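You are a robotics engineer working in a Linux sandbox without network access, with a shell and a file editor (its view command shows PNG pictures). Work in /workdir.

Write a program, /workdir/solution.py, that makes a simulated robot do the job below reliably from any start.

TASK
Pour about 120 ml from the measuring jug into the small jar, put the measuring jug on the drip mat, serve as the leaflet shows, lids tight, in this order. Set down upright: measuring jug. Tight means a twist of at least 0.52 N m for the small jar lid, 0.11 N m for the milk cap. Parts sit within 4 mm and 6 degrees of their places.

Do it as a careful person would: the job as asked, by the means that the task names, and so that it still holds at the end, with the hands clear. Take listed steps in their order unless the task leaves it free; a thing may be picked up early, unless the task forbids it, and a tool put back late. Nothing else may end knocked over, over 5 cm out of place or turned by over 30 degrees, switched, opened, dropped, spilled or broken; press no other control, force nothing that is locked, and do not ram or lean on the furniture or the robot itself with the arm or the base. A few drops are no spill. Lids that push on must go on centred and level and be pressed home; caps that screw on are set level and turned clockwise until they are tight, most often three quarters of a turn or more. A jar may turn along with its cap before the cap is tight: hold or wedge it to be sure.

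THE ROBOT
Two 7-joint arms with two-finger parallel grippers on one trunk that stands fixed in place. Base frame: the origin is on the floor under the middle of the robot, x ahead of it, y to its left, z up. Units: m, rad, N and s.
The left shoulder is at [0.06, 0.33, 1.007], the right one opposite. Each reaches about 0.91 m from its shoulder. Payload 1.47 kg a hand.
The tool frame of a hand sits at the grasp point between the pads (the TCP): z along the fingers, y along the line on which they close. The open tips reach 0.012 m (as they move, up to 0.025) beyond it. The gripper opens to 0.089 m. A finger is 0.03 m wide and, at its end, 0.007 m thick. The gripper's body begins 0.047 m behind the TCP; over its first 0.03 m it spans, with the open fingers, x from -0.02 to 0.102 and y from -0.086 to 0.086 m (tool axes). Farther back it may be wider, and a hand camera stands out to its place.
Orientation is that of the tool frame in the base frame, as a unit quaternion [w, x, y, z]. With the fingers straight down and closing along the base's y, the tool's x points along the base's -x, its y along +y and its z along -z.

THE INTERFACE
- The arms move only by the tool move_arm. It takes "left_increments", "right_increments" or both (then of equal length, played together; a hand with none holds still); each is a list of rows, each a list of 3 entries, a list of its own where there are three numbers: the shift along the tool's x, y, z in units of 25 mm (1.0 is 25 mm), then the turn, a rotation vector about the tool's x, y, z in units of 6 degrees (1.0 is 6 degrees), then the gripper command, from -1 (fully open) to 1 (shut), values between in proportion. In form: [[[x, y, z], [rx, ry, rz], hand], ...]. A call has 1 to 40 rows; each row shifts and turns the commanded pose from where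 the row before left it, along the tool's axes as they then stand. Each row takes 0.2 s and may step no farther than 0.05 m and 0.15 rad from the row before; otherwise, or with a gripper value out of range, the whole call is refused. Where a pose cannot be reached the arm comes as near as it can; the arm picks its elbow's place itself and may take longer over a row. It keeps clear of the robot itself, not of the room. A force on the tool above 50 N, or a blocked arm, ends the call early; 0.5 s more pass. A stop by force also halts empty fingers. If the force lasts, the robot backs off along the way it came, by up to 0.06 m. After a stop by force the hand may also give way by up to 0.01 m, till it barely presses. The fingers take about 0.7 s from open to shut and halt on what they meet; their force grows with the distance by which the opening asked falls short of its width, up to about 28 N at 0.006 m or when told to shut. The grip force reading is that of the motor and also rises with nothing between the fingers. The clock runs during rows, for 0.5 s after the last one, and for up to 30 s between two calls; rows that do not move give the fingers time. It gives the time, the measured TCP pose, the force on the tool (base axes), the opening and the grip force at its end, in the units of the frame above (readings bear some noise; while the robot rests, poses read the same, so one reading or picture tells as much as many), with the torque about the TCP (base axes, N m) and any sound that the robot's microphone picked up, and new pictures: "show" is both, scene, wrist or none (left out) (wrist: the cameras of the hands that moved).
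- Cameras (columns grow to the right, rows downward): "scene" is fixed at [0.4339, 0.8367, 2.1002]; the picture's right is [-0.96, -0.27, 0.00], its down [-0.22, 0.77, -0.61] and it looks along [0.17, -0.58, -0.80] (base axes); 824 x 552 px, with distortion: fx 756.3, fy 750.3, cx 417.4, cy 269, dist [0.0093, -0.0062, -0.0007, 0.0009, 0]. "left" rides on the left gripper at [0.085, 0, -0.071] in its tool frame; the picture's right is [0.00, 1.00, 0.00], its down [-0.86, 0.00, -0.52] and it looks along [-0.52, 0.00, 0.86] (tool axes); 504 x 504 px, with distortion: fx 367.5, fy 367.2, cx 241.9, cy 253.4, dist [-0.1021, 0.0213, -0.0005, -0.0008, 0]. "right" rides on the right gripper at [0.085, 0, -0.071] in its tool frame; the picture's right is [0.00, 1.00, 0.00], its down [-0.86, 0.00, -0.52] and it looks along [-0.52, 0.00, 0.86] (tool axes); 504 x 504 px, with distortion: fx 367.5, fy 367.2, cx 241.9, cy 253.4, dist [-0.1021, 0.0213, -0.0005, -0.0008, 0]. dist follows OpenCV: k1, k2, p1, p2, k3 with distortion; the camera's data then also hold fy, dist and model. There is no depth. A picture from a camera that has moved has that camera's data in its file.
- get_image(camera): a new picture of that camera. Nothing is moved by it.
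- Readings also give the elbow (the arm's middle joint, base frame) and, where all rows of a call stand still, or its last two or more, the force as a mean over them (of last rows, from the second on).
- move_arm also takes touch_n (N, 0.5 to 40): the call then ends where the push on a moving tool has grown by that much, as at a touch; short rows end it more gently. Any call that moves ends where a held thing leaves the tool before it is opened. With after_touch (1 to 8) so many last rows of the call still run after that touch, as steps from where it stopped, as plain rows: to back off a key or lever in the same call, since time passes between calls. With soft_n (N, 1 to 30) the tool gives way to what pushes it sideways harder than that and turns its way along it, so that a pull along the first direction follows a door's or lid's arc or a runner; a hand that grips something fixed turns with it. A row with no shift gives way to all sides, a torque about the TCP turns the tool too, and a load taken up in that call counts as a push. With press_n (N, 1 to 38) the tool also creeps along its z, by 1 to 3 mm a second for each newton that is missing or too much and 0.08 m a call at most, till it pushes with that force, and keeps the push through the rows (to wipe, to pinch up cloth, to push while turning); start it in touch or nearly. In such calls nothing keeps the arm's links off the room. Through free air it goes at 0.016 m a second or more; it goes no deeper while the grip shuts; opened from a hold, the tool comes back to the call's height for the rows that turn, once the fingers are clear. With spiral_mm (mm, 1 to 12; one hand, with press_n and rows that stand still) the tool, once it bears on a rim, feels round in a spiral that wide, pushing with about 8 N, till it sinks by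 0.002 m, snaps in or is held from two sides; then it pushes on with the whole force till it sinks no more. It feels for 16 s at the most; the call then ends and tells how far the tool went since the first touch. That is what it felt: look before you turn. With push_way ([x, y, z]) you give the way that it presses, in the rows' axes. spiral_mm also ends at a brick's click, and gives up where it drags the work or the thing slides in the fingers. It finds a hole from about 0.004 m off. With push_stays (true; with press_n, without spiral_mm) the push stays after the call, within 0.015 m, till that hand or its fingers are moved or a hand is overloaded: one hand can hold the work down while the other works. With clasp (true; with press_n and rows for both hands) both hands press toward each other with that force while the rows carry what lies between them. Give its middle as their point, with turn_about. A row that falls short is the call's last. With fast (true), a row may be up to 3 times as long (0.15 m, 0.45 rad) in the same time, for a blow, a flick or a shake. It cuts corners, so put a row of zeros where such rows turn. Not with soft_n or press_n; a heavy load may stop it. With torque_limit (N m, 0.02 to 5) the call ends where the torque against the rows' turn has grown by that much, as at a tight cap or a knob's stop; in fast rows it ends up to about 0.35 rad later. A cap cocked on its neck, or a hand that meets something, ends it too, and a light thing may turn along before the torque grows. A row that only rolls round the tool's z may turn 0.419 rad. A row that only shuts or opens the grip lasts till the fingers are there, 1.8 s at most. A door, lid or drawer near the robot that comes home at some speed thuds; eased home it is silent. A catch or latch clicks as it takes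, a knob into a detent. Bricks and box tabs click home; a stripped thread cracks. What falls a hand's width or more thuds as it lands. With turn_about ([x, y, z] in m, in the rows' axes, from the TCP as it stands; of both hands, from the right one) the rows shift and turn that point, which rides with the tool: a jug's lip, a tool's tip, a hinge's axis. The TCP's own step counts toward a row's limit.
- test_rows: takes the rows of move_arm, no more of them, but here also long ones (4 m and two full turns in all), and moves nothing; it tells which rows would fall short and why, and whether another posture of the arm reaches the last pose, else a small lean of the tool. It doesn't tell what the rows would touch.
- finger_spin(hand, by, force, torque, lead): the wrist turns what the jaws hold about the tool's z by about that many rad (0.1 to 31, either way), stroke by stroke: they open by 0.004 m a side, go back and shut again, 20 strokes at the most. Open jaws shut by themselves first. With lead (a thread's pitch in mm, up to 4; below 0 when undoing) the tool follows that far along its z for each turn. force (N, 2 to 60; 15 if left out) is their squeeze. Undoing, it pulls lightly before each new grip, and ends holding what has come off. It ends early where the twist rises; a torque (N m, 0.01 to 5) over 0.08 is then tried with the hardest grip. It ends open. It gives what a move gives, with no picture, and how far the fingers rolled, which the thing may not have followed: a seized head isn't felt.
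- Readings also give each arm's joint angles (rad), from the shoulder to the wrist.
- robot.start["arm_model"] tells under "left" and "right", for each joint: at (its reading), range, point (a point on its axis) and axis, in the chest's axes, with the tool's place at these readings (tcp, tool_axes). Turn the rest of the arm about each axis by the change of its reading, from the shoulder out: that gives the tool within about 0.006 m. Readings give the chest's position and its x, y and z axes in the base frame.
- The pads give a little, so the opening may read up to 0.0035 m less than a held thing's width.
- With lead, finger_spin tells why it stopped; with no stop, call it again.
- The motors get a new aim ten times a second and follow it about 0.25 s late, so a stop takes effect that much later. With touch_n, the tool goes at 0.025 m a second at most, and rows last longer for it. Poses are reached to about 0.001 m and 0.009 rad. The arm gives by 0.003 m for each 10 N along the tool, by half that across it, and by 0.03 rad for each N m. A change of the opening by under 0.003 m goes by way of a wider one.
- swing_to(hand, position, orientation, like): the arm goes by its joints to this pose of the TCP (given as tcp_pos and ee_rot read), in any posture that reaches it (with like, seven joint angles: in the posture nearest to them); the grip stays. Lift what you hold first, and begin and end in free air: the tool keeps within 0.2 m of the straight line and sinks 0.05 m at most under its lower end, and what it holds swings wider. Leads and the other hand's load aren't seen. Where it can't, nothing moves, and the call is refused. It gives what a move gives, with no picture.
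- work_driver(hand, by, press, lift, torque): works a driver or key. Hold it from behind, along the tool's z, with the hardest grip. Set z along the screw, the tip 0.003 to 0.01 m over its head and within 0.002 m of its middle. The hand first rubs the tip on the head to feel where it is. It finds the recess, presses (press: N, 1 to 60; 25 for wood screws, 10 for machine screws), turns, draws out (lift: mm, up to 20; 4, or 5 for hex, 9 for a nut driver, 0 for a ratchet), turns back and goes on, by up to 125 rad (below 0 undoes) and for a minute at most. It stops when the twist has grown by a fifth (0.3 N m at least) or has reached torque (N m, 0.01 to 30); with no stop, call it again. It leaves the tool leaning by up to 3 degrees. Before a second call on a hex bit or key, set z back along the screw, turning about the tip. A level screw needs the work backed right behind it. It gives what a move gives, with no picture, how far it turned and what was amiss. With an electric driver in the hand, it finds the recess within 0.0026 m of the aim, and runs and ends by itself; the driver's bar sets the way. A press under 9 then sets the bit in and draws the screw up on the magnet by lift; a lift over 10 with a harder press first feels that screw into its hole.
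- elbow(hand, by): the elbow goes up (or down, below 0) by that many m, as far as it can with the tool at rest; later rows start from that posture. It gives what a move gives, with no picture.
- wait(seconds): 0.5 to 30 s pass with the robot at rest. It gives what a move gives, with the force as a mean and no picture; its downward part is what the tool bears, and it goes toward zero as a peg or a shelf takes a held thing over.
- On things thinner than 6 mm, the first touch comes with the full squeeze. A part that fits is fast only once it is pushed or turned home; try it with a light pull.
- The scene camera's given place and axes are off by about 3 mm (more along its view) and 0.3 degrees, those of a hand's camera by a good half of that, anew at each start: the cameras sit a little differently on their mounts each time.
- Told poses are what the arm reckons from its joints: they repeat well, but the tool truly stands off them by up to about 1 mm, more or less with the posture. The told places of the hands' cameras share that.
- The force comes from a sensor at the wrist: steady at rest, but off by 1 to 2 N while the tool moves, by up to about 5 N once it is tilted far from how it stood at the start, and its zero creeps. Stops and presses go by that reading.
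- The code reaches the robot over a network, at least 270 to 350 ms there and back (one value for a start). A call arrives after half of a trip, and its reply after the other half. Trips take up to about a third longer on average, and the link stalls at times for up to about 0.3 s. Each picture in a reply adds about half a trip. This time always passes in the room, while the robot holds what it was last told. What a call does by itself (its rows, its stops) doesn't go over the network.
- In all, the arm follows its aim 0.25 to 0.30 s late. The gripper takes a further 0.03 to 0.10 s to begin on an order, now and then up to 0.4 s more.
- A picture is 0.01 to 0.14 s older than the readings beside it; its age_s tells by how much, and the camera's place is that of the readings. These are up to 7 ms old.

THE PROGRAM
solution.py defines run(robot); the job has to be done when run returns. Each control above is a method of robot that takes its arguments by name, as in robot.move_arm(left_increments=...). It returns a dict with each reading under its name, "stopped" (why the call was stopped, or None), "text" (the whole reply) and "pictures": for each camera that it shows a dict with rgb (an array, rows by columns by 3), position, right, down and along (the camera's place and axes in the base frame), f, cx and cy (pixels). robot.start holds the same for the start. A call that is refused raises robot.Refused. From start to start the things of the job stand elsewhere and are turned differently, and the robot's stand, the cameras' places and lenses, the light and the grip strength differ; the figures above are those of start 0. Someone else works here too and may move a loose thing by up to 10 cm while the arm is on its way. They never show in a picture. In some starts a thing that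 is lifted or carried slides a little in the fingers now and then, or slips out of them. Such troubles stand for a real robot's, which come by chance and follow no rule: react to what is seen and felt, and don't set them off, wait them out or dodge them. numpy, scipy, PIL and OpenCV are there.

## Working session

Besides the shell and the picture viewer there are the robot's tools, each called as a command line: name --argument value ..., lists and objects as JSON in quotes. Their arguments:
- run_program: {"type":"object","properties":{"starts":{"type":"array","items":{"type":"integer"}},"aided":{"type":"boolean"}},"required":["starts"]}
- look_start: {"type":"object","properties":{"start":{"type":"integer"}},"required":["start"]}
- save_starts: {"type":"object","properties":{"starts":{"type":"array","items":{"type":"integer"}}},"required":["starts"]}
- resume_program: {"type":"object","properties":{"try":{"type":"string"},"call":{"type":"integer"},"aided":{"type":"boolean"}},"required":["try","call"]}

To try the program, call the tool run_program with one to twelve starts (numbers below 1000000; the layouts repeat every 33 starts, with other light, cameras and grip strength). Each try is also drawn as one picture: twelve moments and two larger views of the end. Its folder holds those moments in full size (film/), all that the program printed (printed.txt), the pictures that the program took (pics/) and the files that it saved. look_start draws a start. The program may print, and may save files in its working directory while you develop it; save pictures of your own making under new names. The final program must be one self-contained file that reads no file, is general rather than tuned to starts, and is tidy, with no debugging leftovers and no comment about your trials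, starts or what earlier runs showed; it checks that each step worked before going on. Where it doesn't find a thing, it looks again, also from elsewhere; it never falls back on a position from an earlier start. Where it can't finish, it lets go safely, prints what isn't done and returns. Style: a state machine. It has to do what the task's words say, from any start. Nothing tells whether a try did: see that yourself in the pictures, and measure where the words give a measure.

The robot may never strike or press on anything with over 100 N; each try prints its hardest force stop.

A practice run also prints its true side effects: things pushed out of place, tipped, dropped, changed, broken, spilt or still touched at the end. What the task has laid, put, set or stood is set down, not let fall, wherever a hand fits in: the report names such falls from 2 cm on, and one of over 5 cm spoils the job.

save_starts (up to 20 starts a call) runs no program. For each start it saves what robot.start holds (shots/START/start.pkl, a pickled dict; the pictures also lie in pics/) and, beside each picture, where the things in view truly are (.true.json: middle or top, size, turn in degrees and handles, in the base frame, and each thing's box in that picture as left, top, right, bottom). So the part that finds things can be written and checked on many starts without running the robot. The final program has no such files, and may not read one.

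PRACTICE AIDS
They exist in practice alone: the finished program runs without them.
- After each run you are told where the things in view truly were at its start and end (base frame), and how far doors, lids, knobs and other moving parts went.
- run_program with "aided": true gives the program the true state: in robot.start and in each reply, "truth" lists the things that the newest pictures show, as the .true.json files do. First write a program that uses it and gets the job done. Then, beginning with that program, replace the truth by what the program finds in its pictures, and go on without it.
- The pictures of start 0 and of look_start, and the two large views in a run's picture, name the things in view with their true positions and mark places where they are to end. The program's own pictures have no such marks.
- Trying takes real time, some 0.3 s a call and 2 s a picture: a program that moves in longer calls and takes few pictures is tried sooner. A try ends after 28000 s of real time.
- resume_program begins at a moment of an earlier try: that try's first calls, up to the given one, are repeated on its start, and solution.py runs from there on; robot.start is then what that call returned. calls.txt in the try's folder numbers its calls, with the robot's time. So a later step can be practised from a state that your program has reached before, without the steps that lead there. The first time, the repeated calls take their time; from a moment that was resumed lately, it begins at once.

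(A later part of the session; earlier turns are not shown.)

```bash
cd /workdir; cat src/45_skills.py
```

```text
# ------------------------------------------------------------------------------------------------- skills

APPROACH, HOVER, HEADROOM = 0.06, 0.045, 0.165
CAMERA_PLACE, CAMERA_PITCH = np.array([0.085, 0, -0.071]), 31
# The points, as offsets from the board, at which the left and the right hand look to see the whole counter.
OVERVIEW = [[(0.15, 0.08), (-0.14, 0.0), (-0.13, 0.27)], [(0.14, -0.1), (-0.15, -0.1), (-0.14, -0.37)]]
# The angles by which a hand may turn a lid in one stroke, and how much less welcome each of them is.
SWEEPS = {200: 0, 120: 0.5, 70: 1.5, 30: 4}
# Where a part is tried, one after the other, round the place where its hole is seen.
FEELERS = np.vstack([0 * X, 0.001 * direction(np.arange(6) * 60), 0.002 * direction(np.arange(9) * 40)])


class Choice:
    """A planned way to pick a thing up."""

    def __init__(self, arm, grasp, plan, cost):
        self.arm, self.grasp, self.plan, self.cost = arm, grasp, plan, cost


def cheapest(options):
    return sorted(options, key=lambda option: option.cost)


def varied(plans, count):
    """The best few of some plans that differ clearly in where they put the hand."""
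    chosen = []
    for plan in plans:
        if all(norm(turn_between(plan.stroke[-1], other.stroke[-1])) > 0.6 for other in chosen):
            chosen.append(plan)
    return chosen[:count]


def squeeze(arm, thing, grasp):
    arm.grip(0)
    if not -0.006 < arm.width - grasp.width < 0.004 or arm.width < grasp.width / 2:
        raise Astray(thing, f"the fingers shut to {arm.width / MM:.0f} mm")


def reach_in(arm, thing, tool):
    """Moves the open fingers round a thing, feeling for anything in their way."""
    for force in 7, 12:
        if not arm.probe(tool, step=0.005, touch_n=force)["stopped"] or norm(origin(arm.pose) - origin(tool)) < 0.0025:
            return
    raise Astray(thing, "the fingers met something on their way")


class Astray(Setback):
    """A thing is not as it was believed to be, and has to be looked for."""

    def __init__(self, thing, sign):
        super().__init__(f"the {thing.name} is in doubt: {sign}")
        self.thing = thing


class Twist:
    """A hand at a lid, which it turns stroke by stroke about the vertical through its centre."""

    def __init__(self, arm, thing, plan, centre):
        self.arm, self.thing, self.grasp, self.centre = arm, thing, plan.grasp, centre
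        self.sense, self.sweep = np.sign(plan.sweep), abs(plan.sweep)
        self.start = shifted(plan.stroke[1], centre - origin(plan.stroke[1] @ inverse(plan.grasp.tool)))
        self.idle = self.home = 0.0

    @property
    def angle(self):
        """How far the hand has come in this stroke."""
        return (self.sense * yaw_of(self.arm.pose @ inverse(self.start)) + 60) % 360 - 60

    @property
    def resistance(self):
        """The torque against the turn."""
        lever = origin(self.arm.pose) - self.centre
        return -self.sense * (self.arm.reading("moment") + np.cross(lever, self.arm.reading("force")))[2] - self.idle

    def grip(self, rise=0.0):
        """Takes a new grip at the beginning of the stroke."""
        self.arm.grip(self.grasp.opening)
        self.arm.way_out = HOVER * Z
        if abs(self.angle) > 2:
            self.turn(-self.angle)
            self.arm.settle()
        reach_in(self.arm, self.thing, shifted(self.start, rise * Z))
        self.idle += self.resistance
        squeeze(self.arm, self.thing, self.grasp)

    def turn(self, angle, pace=8, lead=0.0, **options):
        """Turns by pace degrees a row and rises by lead a turn; tells whether the turn was stopped."""
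        arm, count = self.arm, int(np.ceil(abs(angle) / pace))
        up = arm.pose[2, :3]
        if "press_n" in options:
            options["push_way"] = (-up).tolist()
        row = [(up * angle / count * lead / 360 / 0.025).tolist(), (up * self.sense * angle / count / 6).tolist(),
               arm.command()]
        pivot = apply(inverse(arm.pose), np.append(self.centre[:2], arm.pose[2, 3]))
        return bool(arm.play([row] * count, turn_about=pivot.tolist(), **options)["stopped"])

    def bear_down(self, enough):
        """Makes a stroke with a growing push, until the torque is enough or the pads slide; tells the torque."""
        self.grip(self.home)
        arm, torques, reached = self.arm, [0.0], 0.0
        strength, height = float(arm.reading("grasp_force")), arm.pose[2, 3]
        for share in np.linspace(0.52, 0.8, 7):
            self.turn(min(self.sweep / 7, 12), pace=2, press_n=min(share * strength, 30), push_stays=True)
            torques.append(self.resistance)
            if arm.pose[2, 3] < height - 0.004:
                break
            reached = max(reached, np.mean(torques[-2:]))
            if reached > enough:
                break
        arm.stay(4, press_n=1, push_way=(-arm.pose[2, :3]).tolist())
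        return reached

    def turn_back(self):
        """Makes a stroke the other way round."""
        self.arm.grip(self.grasp.opening)
        self.turn(self.sweep - self.angle)
        squeeze(self.arm, self.thing, self.grasp)
        self.turn(-self.sweep, lead=-0.003)

    def leave(self):
        self.arm.grip(self.grasp.opening)
        self.arm.withdraw()


class Skills:
    """Looking, picking, placing and screwing. Each skill checks its outcome and raises Setback if it is amiss."""

    def __init__(self, robot):
        self.robot = robot
        readings = dict(robot.start)
        self.left, self.right = self.arms = [Arm(robot, name, readings) for name in ("left", "right")]
        self.left.other, self.right.other = self.right, self.left
        self.eyes = Eyes(robot, self.arms)
        self.room = None
        self.confirmed = set()
        self.rests = {arm: self.rest_posture(arm.model) for arm in self.arms}

    def holding(self, thing):
        return next((arm for arm in self.arms if arm.held is thing), None)

    # Getting about

    @staticmethod
    def rest_posture(model):
        """The posture in which an arm waits beside the robot."""
        postures = model.solve(tool_pose((0.2, 0.62 * model.side, 1.22), 50 * model.side, 90)[None])[0]
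        return postures[np.argmin(model.strain(postures) + abs(postures[:, [2, 4]]).sum(1))]

    def resting(self, arm):
        """The outline of an arm once it has made room."""
        return arm.outline() if arm.held else arm.outline(self.rests[arm], hand_balls([OPEN]))

    def travel(self, arm, posture):
        upright = None
        if arm.held and lean_of(arm.pose @ arm.hold) < 15 and lean_of(arm.model.tool(posture) @ arm.hold) < 15:
            upright = (arm.hold[:3, 2], 22 if arm.held in (JUG, JAR) else 50)
        return arm.travel(posture, self.room.blocks(), upright)

    def leave_the_way(self, arm):
        """Takes an arm to its rest, or with its load to its side of the counter; tells whether there was a way."""
        if not arm.held:
            return abs(arm.posture - self.rests[arm]).max() < 0.25 or self.travel(arm, self.rests[arm])
        spot = np.array([self.room.centre[0] + COUNTER_EDGE + 0.1, 0.52 * arm.model.side, COUNTER + HEADROOM + 0.03])
        tool = shifted(arm.pose, spot - origin(arm.pose @ arm.hold))
        plans = arm.rate([[turned(tool, Z, yaw, spot)] for yaw in ALL_ROUND], arm.hand(), self.room.blocks())
        return any(self.travel(arm, plan.first) for plan in plans[:3])

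    def park(self, arm):
        """Gets an arm out of the way. If it is hemmed in, the other one goes first, or it feels its way back."""
        for _ in range(3):
            if self.leave_the_way(arm) or self.leave_the_way(arm.other) and self.leave_the_way(arm):
                return
            arm.probe(shifted(arm.pose, 0.025 * (Z if arm.held else -arm.pose[:3, 2])), step=0.005, touch_n=5)
        raise Setback(f"the {arm.name} arm found no way back")

    def go(self, arm, plans, purpose):
        """Takes the arm to the beginning of the first plan that it can get to."""
        for plan in plans[:6]:
            if self.travel(arm, plan.first):
                arm.check_grip()
                return plan
        raise Setback(f"the {arm.name} arm found no way to {purpose}")

    # Looking

    def view_plans(self, arm, point, distance, slope, heading, other):
        """Plans that give the hand's camera a clear view of a point, down by slope and along heading if it can."""
        target = frame(-CAMERA_PLACE - distance * spin(-np.radians(CAMERA_PITCH) * Y) @ Z)
        tools, costs = [], []
        for way, extra in itertools.product(ALL_ROUND, (0, -slope / 4, 12)):
            tools += [tool_pose(point, way, slope + extra - CAMERA_PITCH) @ target,
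                      tool_pose(point, way + 180, 180 - slope - extra - CAMERA_PITCH) @ target]
            costs += 2 * [abs(extra) / 12 + (0 if heading is None else abs(wrap(way - heading)) / 30)]
        tools = np.array(tools)
        sights = point + (apply(tools, CAMERA_PLACE) - point)[:, None] * np.linspace(1, -0.6, 33)[:, None]
        subjects = [thing for thing in THINGS if thing.pose is not None and norm((thing.middle - point)[:2]) < 0.02]
        blocked = np.minimum(distance_to(self.room.clutter(*subjects, *FLAT), sights),
                             distance_to_balls(*other, sights)) < 0.02
        costs += 4 * blocked[:, :18].any(1) + 1.0 * blocked[:, 22:].any(1)
        return arm.rate(tools[:, None], hand_balls([OPEN]), self.room.blocks(), costs, other, breadth=30)

    def look_at(self, point, distance, slope, turn=None, arms=None):
        """A picture of a point by the free hand that suits best, turned so far from the view out of its shoulder."""
        options = []
        for arm in (arm for arm in arms or self.arms if not arm.held):
            if arm.other.held:
                self.park(arm.other)
            heading = None if turn is None else heading_of(point - arm.model.shoulder) + turn
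            plans = self.view_plans(arm, point, distance, slope, heading, self.resting(arm.other))
            if plans:
                options.append((plans[0].cost + 3 * norm(point - arm.model.shoulder), arm, plans))
        if not options:
            raise Setback("there is no viewpoint within reach")
        _, arm, plans = min(options, key=lambda option: option[0])
        self.park(arm.other)
        self.go(arm, plans, "a viewpoint")
        arm.grip(OPEN)
        return self.eyes.shoot(arm)

    def overview(self, turn=None):
        """Pictures of the whole counter."""
        return [self.look_at(self.room.centre + (x, y, 0), 0.36, 58, turn, [arm])
                for arm, points in zip(self.arms, OVERVIEW) if not arm.held for x, y in points]

    def close_up(self, thing, turn):
        return self.look_at(thing.middle, 0.19 + thing.extent * 0.8, 46, turn)

    def locate(self, thing, glimpsed=False):
        """Looks for a thing round its last place, then everywhere, and from several sides till there is no doubt."""
        pictures, agreeing = [], 0
        for turn in -30, 40, -80, 85, 0, -120:
            self.room.headroom = 0.0 if glimpsed else HEADROOM
            pictures.append(self.close_up(thing, turn) if glimpsed else self.look_at(thing.middle, 0.36, 58, turn))
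            match = self.eyes.find(thing, pictures[-4:], thing.middle)
            clear = match and match.quality > SURE - 0.07 * (thing is JAR)
            agreeing = agreeing + 1 if match and glimpsed and thing.has_pose(match.pose) else 0
            if agreeing > 2 and match.lines > LIKELY or clear and match.handle_seen and glimpsed and len(pictures) > 1:
                thing.move_to(match.pose)
                return
            if len(pictures) == 3 and not clear:
                self.room.headroom = HEADROOM
                rival = self.eyes.find(thing, self.overview(30))
                match = rival if rival and (not match or rival.quality > match.quality + 0.05) else match
            glimpsed = match is not None
            if match:
                thing.move_to(match.pose)
        raise Astray(thing, "it was not found")

    def sight(self, thing, *pictures):
        """Brings a thing's pose up to date from close pictures; a doubt that was just dispelled is not raised anew."""
        match, doubt = self.eyes.track(thing, pictures, thing.pose), None
        if match.lines < 0.25:
            doubt = "it is not seen in its place"
        elif norm(origin(match.pose) - origin(thing.pose)) > 0.01 or norm(turn_between(thing.pose, match.pose)) > 0.3:
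            doubt = "it has moved"
        elif match.lines < 0.45 and thing not in FLAT:
            rival = self.eyes.find(thing, pictures, thing.middle)
            if rival and rival.lines > match.lines + 0.1 and norm(origin(rival.pose) - origin(match.pose)) > 0.01:
                doubt = "it seems to be elsewhere"
        if not doubt:
            thing.move_to(match.pose)
        elif thing not in self.confirmed:
            raise Astray(thing, doubt)

    # Picking and placing

    def grasp_plans(self, arm, poses, options, blocks):
        """Plans to come with one of some grasps to a thing at one of some poses and lift it, the best first."""
        pairs = [(grasp, pose) for grasp in options for pose in poses if abs(pose[2] @ grasp.tool[:, 1]) < 0.14]
        if not pairs:
            return []
        tools = np.array([pose @ grasp.tool for grasp, pose in pairs])
        plans = arm.rate(np.stack([backed(tools, APPROACH), tools, shifted(tools, HOVER * Z)], 1),
                         hand_balls([options[0].opening, options[0].width]), blocks,
                         [grasp.cost / 2 for grasp, _ in pairs], self.resting(arm.other), breadth=100)
        for plan in plans:
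            plan.grasp, plan.pose = pairs[plan.index]
        return plans

    def choices(self, thing, options, targets, but=()):
        """Ways to pick a thing up so that it can be put at one of the targets, the best first."""
        blocks, found = self.room.blocks(thing, *but), []
        for arm in self.arms:
            picks = {plan.grasp: plan for plan in self.grasp_plans(arm, thing.alike([thing.pose]), options, blocks)[::-1]}
            places = {plan.grasp: plan for plan in self.grasp_plans(arm, thing.alike(targets), list(picks), blocks)[::-1]}
            found += [Choice(arm, grasp, picks[grasp], picks[grasp].cost + place.cost
                             + 0.3 * abs(picks[grasp].last - place.last).max()) for grasp, place in places.items()]
        return cheapest(found)

    def close_on(self, arm, thing, grasp, tool):
        """From the beginning of a stroke: has a last look at a thing, moves in and shuts the fingers on it."""
        arm.grip(grasp.opening)
        aim = inverse(thing.pose) @ tool
        self.sight(thing, self.eyes.shoot(arm))
        tool = thing.pose @ aim
        arm.move(backed(tool, 0.045))
        arm.way_out = -APPROACH * tool[:3, 2]
        reach_in(arm, thing, tool)
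        squeeze(arm, thing, grasp)

    def pick(self, thing, choices):
        """Picks a thing up in the first of the ways that an arm can get to; returns that arm."""
        for choice in choices[:6]:
            arm = choice.arm
            self.park(arm.other)
            if self.travel(arm, choice.plan.first):
                self.close_on(arm, thing, choice.grasp, choice.plan.stroke[1])
                self.lift(arm, thing, choice.grasp)
                return arm
        raise Setback(f"no hand can get at the {thing.name}")

    def lift(self, arm, thing, grasp):
        arm.held, arm.hold, arm.grasp = thing, inverse(arm.pose) @ thing.pose, grasp
        arm.hold[1, 3] -= apply(arm.hold, grasp.point)[1]
        thing.pose = thing.base = None
        arm.way_out = HOVER * Z
        arm.withdraw()
        arm.check_grip()

    def look_in_hand(self, arm, *pictures):
        """Sees how the held thing sits in the fingers; returns the hand's own picture."""
        picture = self.eyes.shoot(arm)
        arm.check_grip()
        before, arm.hold = arm.hold, self.eyes.in_hand(arm, [picture, *pictures])
        if norm(turn_between(before, arm.hold)) > 0.2:
            raise Setback(f"the {arm.held.name} has swung in the fingers")
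        return picture

    def look_across(self, arm, base):
        """The other hand's picture, if it can take one, of the held part from the side; it is lined up on the base."""
        middle, side = apply(arm.pose @ arm.hold, arm.held.height / 3 * Z), heading_of(arm.pose[:3, 1])
        holder = arm.outline(hand=hand_balls([arm.width])[:len(PALM_BALLS)])
        plans = cheapest(plan for heading in (side, side + 180)
                         for plan in self.view_plans(arm.other, middle, 0.23, 32, heading, holder))
        if arm.other.held or not any(self.travel(arm.other, plan.first) for plan in plans[:4]):
            return []
        arm.other.grip(OPEN)
        picture = self.eyes.shoot(arm.other)
        self.park(arm.other)
        match = self.eyes.settle_on(base, [picture], base.pose)
        picture.eye -= apply(match.pose @ inverse(base.pose), middle) - middle
        return [picture] if match.lines > LIKELY else []

    @staticmethod
    def lower(arm, goal):
        """Lowers the tool until what it holds bears on something; tells how far above the goal that is."""
        for _ in range(4):
            before = arm.pose[2, 3]
            reply = arm.probe(shifted(arm.pose, (goal[2, 3] - 0.005 - before) * Z), step=0.002, touch_n=4)
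            short = arm.pose[2, 3] - goal[2, 3]
            if not reply["stopped"] or short < 0.001 or before - arm.pose[2, 3] < 0.001:
                break
        arm.check_grip()
        return short

    def release(self, arm, base=None):
        """Lets go of what the hand holds, draws back and sees that the thing stays."""
        thing, pose = arm.held, arm.pose @ arm.hold
        arm.grip(arm.grasp.opening)
        if lean_of(pose) < 15:
            pose = frame(origin(pose), yaw_of(pose))
        if base is BOARD:
            pose[2, 3] = COUNTER + PLACES[thing][1][2, 3]
        elif base in (None, MAT, HOLDER):
            pose[2, 3] = floor_under(origin(pose), thing) + (lean_of(pose) > 45) * thing.radius
        thing.pose, thing.base = pose, base
        arm.held, arm.way_out = None, -APPROACH * arm.pose[:3, 2]
        arm.withdraw()
        self.sight(thing, self.eyes.shoot(arm))

    def hover(self, arm, targets, base):
        """Brings the held thing over one of the targets; returns that target as seen from there."""
        thing, tool = arm.held, inverse(arm.hold)
        targets = np.array([target for target in thing.alike(targets) if abs(target[2] @ tool[:, 1]) < 0.2])
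        tools = shifted(targets.reshape(-1, 4, 4) @ tool, 0.002 * Z)
        plans = arm.rate(np.stack([shifted(tools, HOVER * Z), tools, backed(tools, APPROACH)], 1),
                         hand_balls([arm.grasp.opening, arm.grasp.width]), self.room.blocks(base not in FLAT and base))
        target = targets[self.go(arm, plans, f"put the {thing.name} down").index]
        picture = self.look_in_hand(arm)
        if base:
            place = inverse(base.pose) @ target
            self.sight(base, picture)
            target = base.pose @ place
        return target

    def set_down(self, arm, targets, base=None):
        """Puts the held thing down at one of the targets."""
        goal = self.hover(arm, targets, base) @ inverse(arm.hold)
        arm.way_out = HOVER * Z
        arm.move(shifted(goal, 0.012 * Z), step=0.01)
        if self.lower(arm, goal) > 0.01:
            raise Setback(f"the {arm.held.name} met something on its way down")
        self.release(arm, base)

    def insert(self, arm, base, place, again=False):
        """Lowers the held part into a place and lets go of it; a second attempt begins with a look from the side."""
        part = arm.held
        target = self.hover(arm, [base.pose @ place], base)
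        depth = base.height - place[2, 3]
        side_views = self.look_across(arm, base) if again else []
        if side_views:
            self.look_in_hand(arm, *side_views)
        arm.way_out = HOVER * Z
        arm.move(shifted(target @ inverse(arm.hold), (depth + 0.008) * Z), step=0.008)
        self.sight(base, self.eyes.shoot(arm) if side_views else self.look_in_hand(arm))
        goal = shifted(arm.pose, origin(base.pose @ place) - origin(arm.pose @ arm.hold))
        for offset in FEELERS[:None if again else 7]:
            above = shifted(goal, offset + (depth + 0.003) * Z)
            for _ in range(2):
                if norm((origin(arm.pose) - origin(above))[:2]) > 0.0003:
                    arm.move(above, step=0.004)
                    arm.settle()
            short = self.lower(arm, goal)
            if short < (depth + PROUD.get(part, 0)) / 2:
                self.release(arm, base)
                return
            arm.move(shifted(arm.pose, 0.004 * Z), step=0.004)
            goal = shifted(goal, max(short - depth, 0) * Z)
        raise Setback(f"the {part.name} did not go into its place")

    def bare_spots(self, thing, near, count):
        """Spots where a thing can be put down for a while."""
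        return self.room.free_spots(thing.radius + 0.025, near, [(self.left.model.shoulder, 0.63)], thing)[:count]

    @staticmethod
    def grasps_of(part):
        return GRASPS[part] if part.upright else (FLIPPED if lean_of(part.pose) > 120 else FALLEN).get(part, [])

    def rearrange(self, part, toll):
        """Stands a part on a bare spot. Where that saves more than toll, it is only laid the right way for that."""
        options = []
        for count in 3, 12:
            spots = self.bare_spots(part, part.middle, count)
            if lean_of(part.pose) < 120:
                targets = [frame(spot) for spot in spots]
                options.append((self.choices(part, self.grasps_of(part), targets), targets, 0))
            if lean_of(part.pose) > 45:
                lying = turned(frame((part.radius + 0.005) * Z), X, 90) @ frame(-part.height / 2 * Z)
                poses = part.alike([frame(spot, yaw) @ lying for spot in spots for yaw in ALL_ROUND[::2]])
                plans = cheapest(plan for arm in self.arms
                                 for plan in self.grasp_plans(arm, poses, FALLEN[part], self.room.blocks(part)))
                targets = [plan.pose for plan in plans if plan.cost < plans[0].cost + 1.5]
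                options.append((self.choices(part, self.grasps_of(part) + ACROSS.get(part, []), targets), targets, toll))
            ways = [(choices[0].cost + detour, choices, targets)
                    for choices, targets, detour in options if choices]
            if ways:
                _, choices, targets = min(ways, key=lambda way: way[0])
                self.set_down(self.pick(part, choices), targets)
                return
        raise Setback(f"no hand can get at the {part.name}")

    def fetch(self, part):
        """Picks a part up so that it can go to its place, after rearranging it if need be; returns the arm."""
        base, place = PLACES[part]
        for toll in 5, 20, 20, 20:
            if part.upright or part in SOCKETS:
                choices = self.choices(part, self.grasps_of(part), [base.pose @ place], [base not in FLAT and base])
                if choices or part in SOCKETS:
                    return self.pick(part, choices)
            self.rearrange(part, toll)
        raise Setback(f"no hand can take the {part.name} to its place")

    # Screwing

    def twist_plans(self, arm, lid, centre, sense, other, sweeps=tuple(SWEEPS)):
        """Plans to grip a lid and turn it (sense 1: anticlockwise) as far as the arm can in one go."""
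        options = list(itertools.product(TWISTS[lid], ALL_ROUND))
        seat = frame(centre - lid.height / 2 * Z)
        blocks = self.room.blocks(lid, PLACES[lid][0], lid is LID and CLOSED_JAR)
        found = []
        for sweep in sweeps:
            if found and found[0].cost < SWEEPS[sweep] + 1:
                break
            strokes = [[seat @ frame(yaw=yaw + sense * angle) @ grasp.tool for angle in np.linspace(0, sweep, 6)]
                       for grasp, yaw in options]
            plans = arm.rate([[shifted(poses[0], HOVER * Z), *poses, shifted(poses[-1], HOVER * Z)] for poses in strokes],
                             hand_balls([TWISTS[lid][0].opening]), blocks,
                             [grasp.cost + SWEEPS[sweep] for grasp, _ in options], other, breadth=50)
            for plan in plans:
                plan.grasp, plan.sweep = options[plan.index][0], sense * sweep
            found = cheapest(found + plans)
        return found

    def come_to_twist(self, thing, sense, holder=None):
        """Brings a hand over a lid, or over the closed jar, ready to turn it."""
        lid = CAP if thing is CAP else LID
        top = (thing.height - lid.height / 2) * Z
        if holder:
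            plans = self.twist_plans(holder.other, lid, apply(thing.pose, top), sense, None)
        else:
            plans = cheapest(plan for arm in self.arms for plan in
                             self.twist_plans(arm, lid, apply(thing.pose, top), sense, self.resting(arm.other)))
        if not plans:
            raise Setback(f"no hand can turn the {lid.name}")
        arm = plans[0].arm
        if not holder:
            self.park(arm.other)
        plan = self.go(arm, [plan for plan in plans if plan.arm is arm], f"the {lid.name}")
        arm.grip(plan.grasp.opening)
        self.sight(thing, self.eyes.shoot(arm))
        twist = Twist(arm, thing, plan, apply(thing.pose, top))
        arm.move(shifted(twist.start, 0.03 * Z))
        return twist

    def hold_plans(self, jar, sense, yaws):
        """Ways to hold the jar by its handle, pointing one of some ways, while the other hand turns the lid."""
        place, options = origin(jar), list(itertools.product(JAR_BY_HANDLE, yaws))
        tools = np.array([frame(place, yaw) @ grasp.tool for grasp, yaw in options])
        strokes = np.stack([backed(tools, APPROACH), tools], 1)
        costs = [grasp.cost + np.sqrt(abs(wrap(yaw - yaw_of(jar)))) / 10 for grasp, yaw in options]
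        hand, blocks = hand_balls([JAR_BY_HANDLE[0].opening, JAR_BY_HANDLE[0].width]), self.room.blocks(CLOSED_JAR)
        found = []
        for sweep, arm in itertools.product((70, 30), self.arms):
            twists = self.twist_plans(arm, LID, place + 0.098 * Z, sense, self.resting(arm.other), [sweep])
            for twist in varied(twists, 6):
                if found and found[0].cost < twist.cost + 2:
                    break
                space = twist.space(hand_balls([twist.grasp.opening]))
                for plan in arm.other.rate(strokes, hand, blocks, costs, space, breadth=20):
                    plan.cost += twist.cost
                    plan.grasp, plan.yaw = options[plan.index]
                    found = cheapest(found + [plan])
        return found

    def turn_jar(self, yaw):
        """Turns the closed jar on the spot, by its lid, until the handle points along yaw."""
        jar = CLOSED_JAR
        twist = self.come_to_twist(jar, np.sign(wrap(yaw - yaw_of(jar.pose))))
        angle = (twist.sense * (yaw - yaw_of(jar.pose)) + 30) % 360 - 30
        strokes = int(abs(angle) / twist.sweep) + 1
        for _ in range(strokes):
            twist.grip(0.004)
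            before = twist.angle
            twist.turn(angle / strokes)
            twist.arm.settle()
            jar.move_to(turned(jar.pose, Z, twist.sense * (twist.angle - before)))
        twist.leave()
        self.sight(jar, self.eyes.shoot(twist.arm))

    def hold_jar(self, sense):
        """Turns the closed jar's handle toward a hand, which takes it; returns that arm, or None if out of reach."""
        jar = CLOSED_JAR
        arcs = [np.linspace(0, turn, 30) + yaw_of(jar.pose) for turn in spaced(165, 15)]
        yaws = [arc[-1] for arc in arcs if arc[0] == arc[-1] or distance_to(
            self.room.clutter(jar, *FLAT), origin(jar.pose) + 0.02 * Z + 0.055 * direction(arc)).min() > 0.012]
        plans = self.hold_plans(jar.pose, sense, yaws)
        if not plans or plans[0].cost > 9 and jar.base is BOARD:
            return None
        if abs(wrap(plans[0].yaw - yaw_of(jar.pose))) > 1:
            self.turn_jar(plans[0].yaw)
            plans = self.hold_plans(jar.pose, sense, [yaw_of(jar.pose)])
        if not plans:
            return None
        arm = plans[0].arm
        self.park(arm.other)
        plan = self.go(arm, [plan for plan in plans if plan.arm is arm and plan.yaw == plans[0].yaw], "the jar's handle")
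        self.close_on(arm, jar, plan.grasp, plan.stroke[1])
        return arm
```

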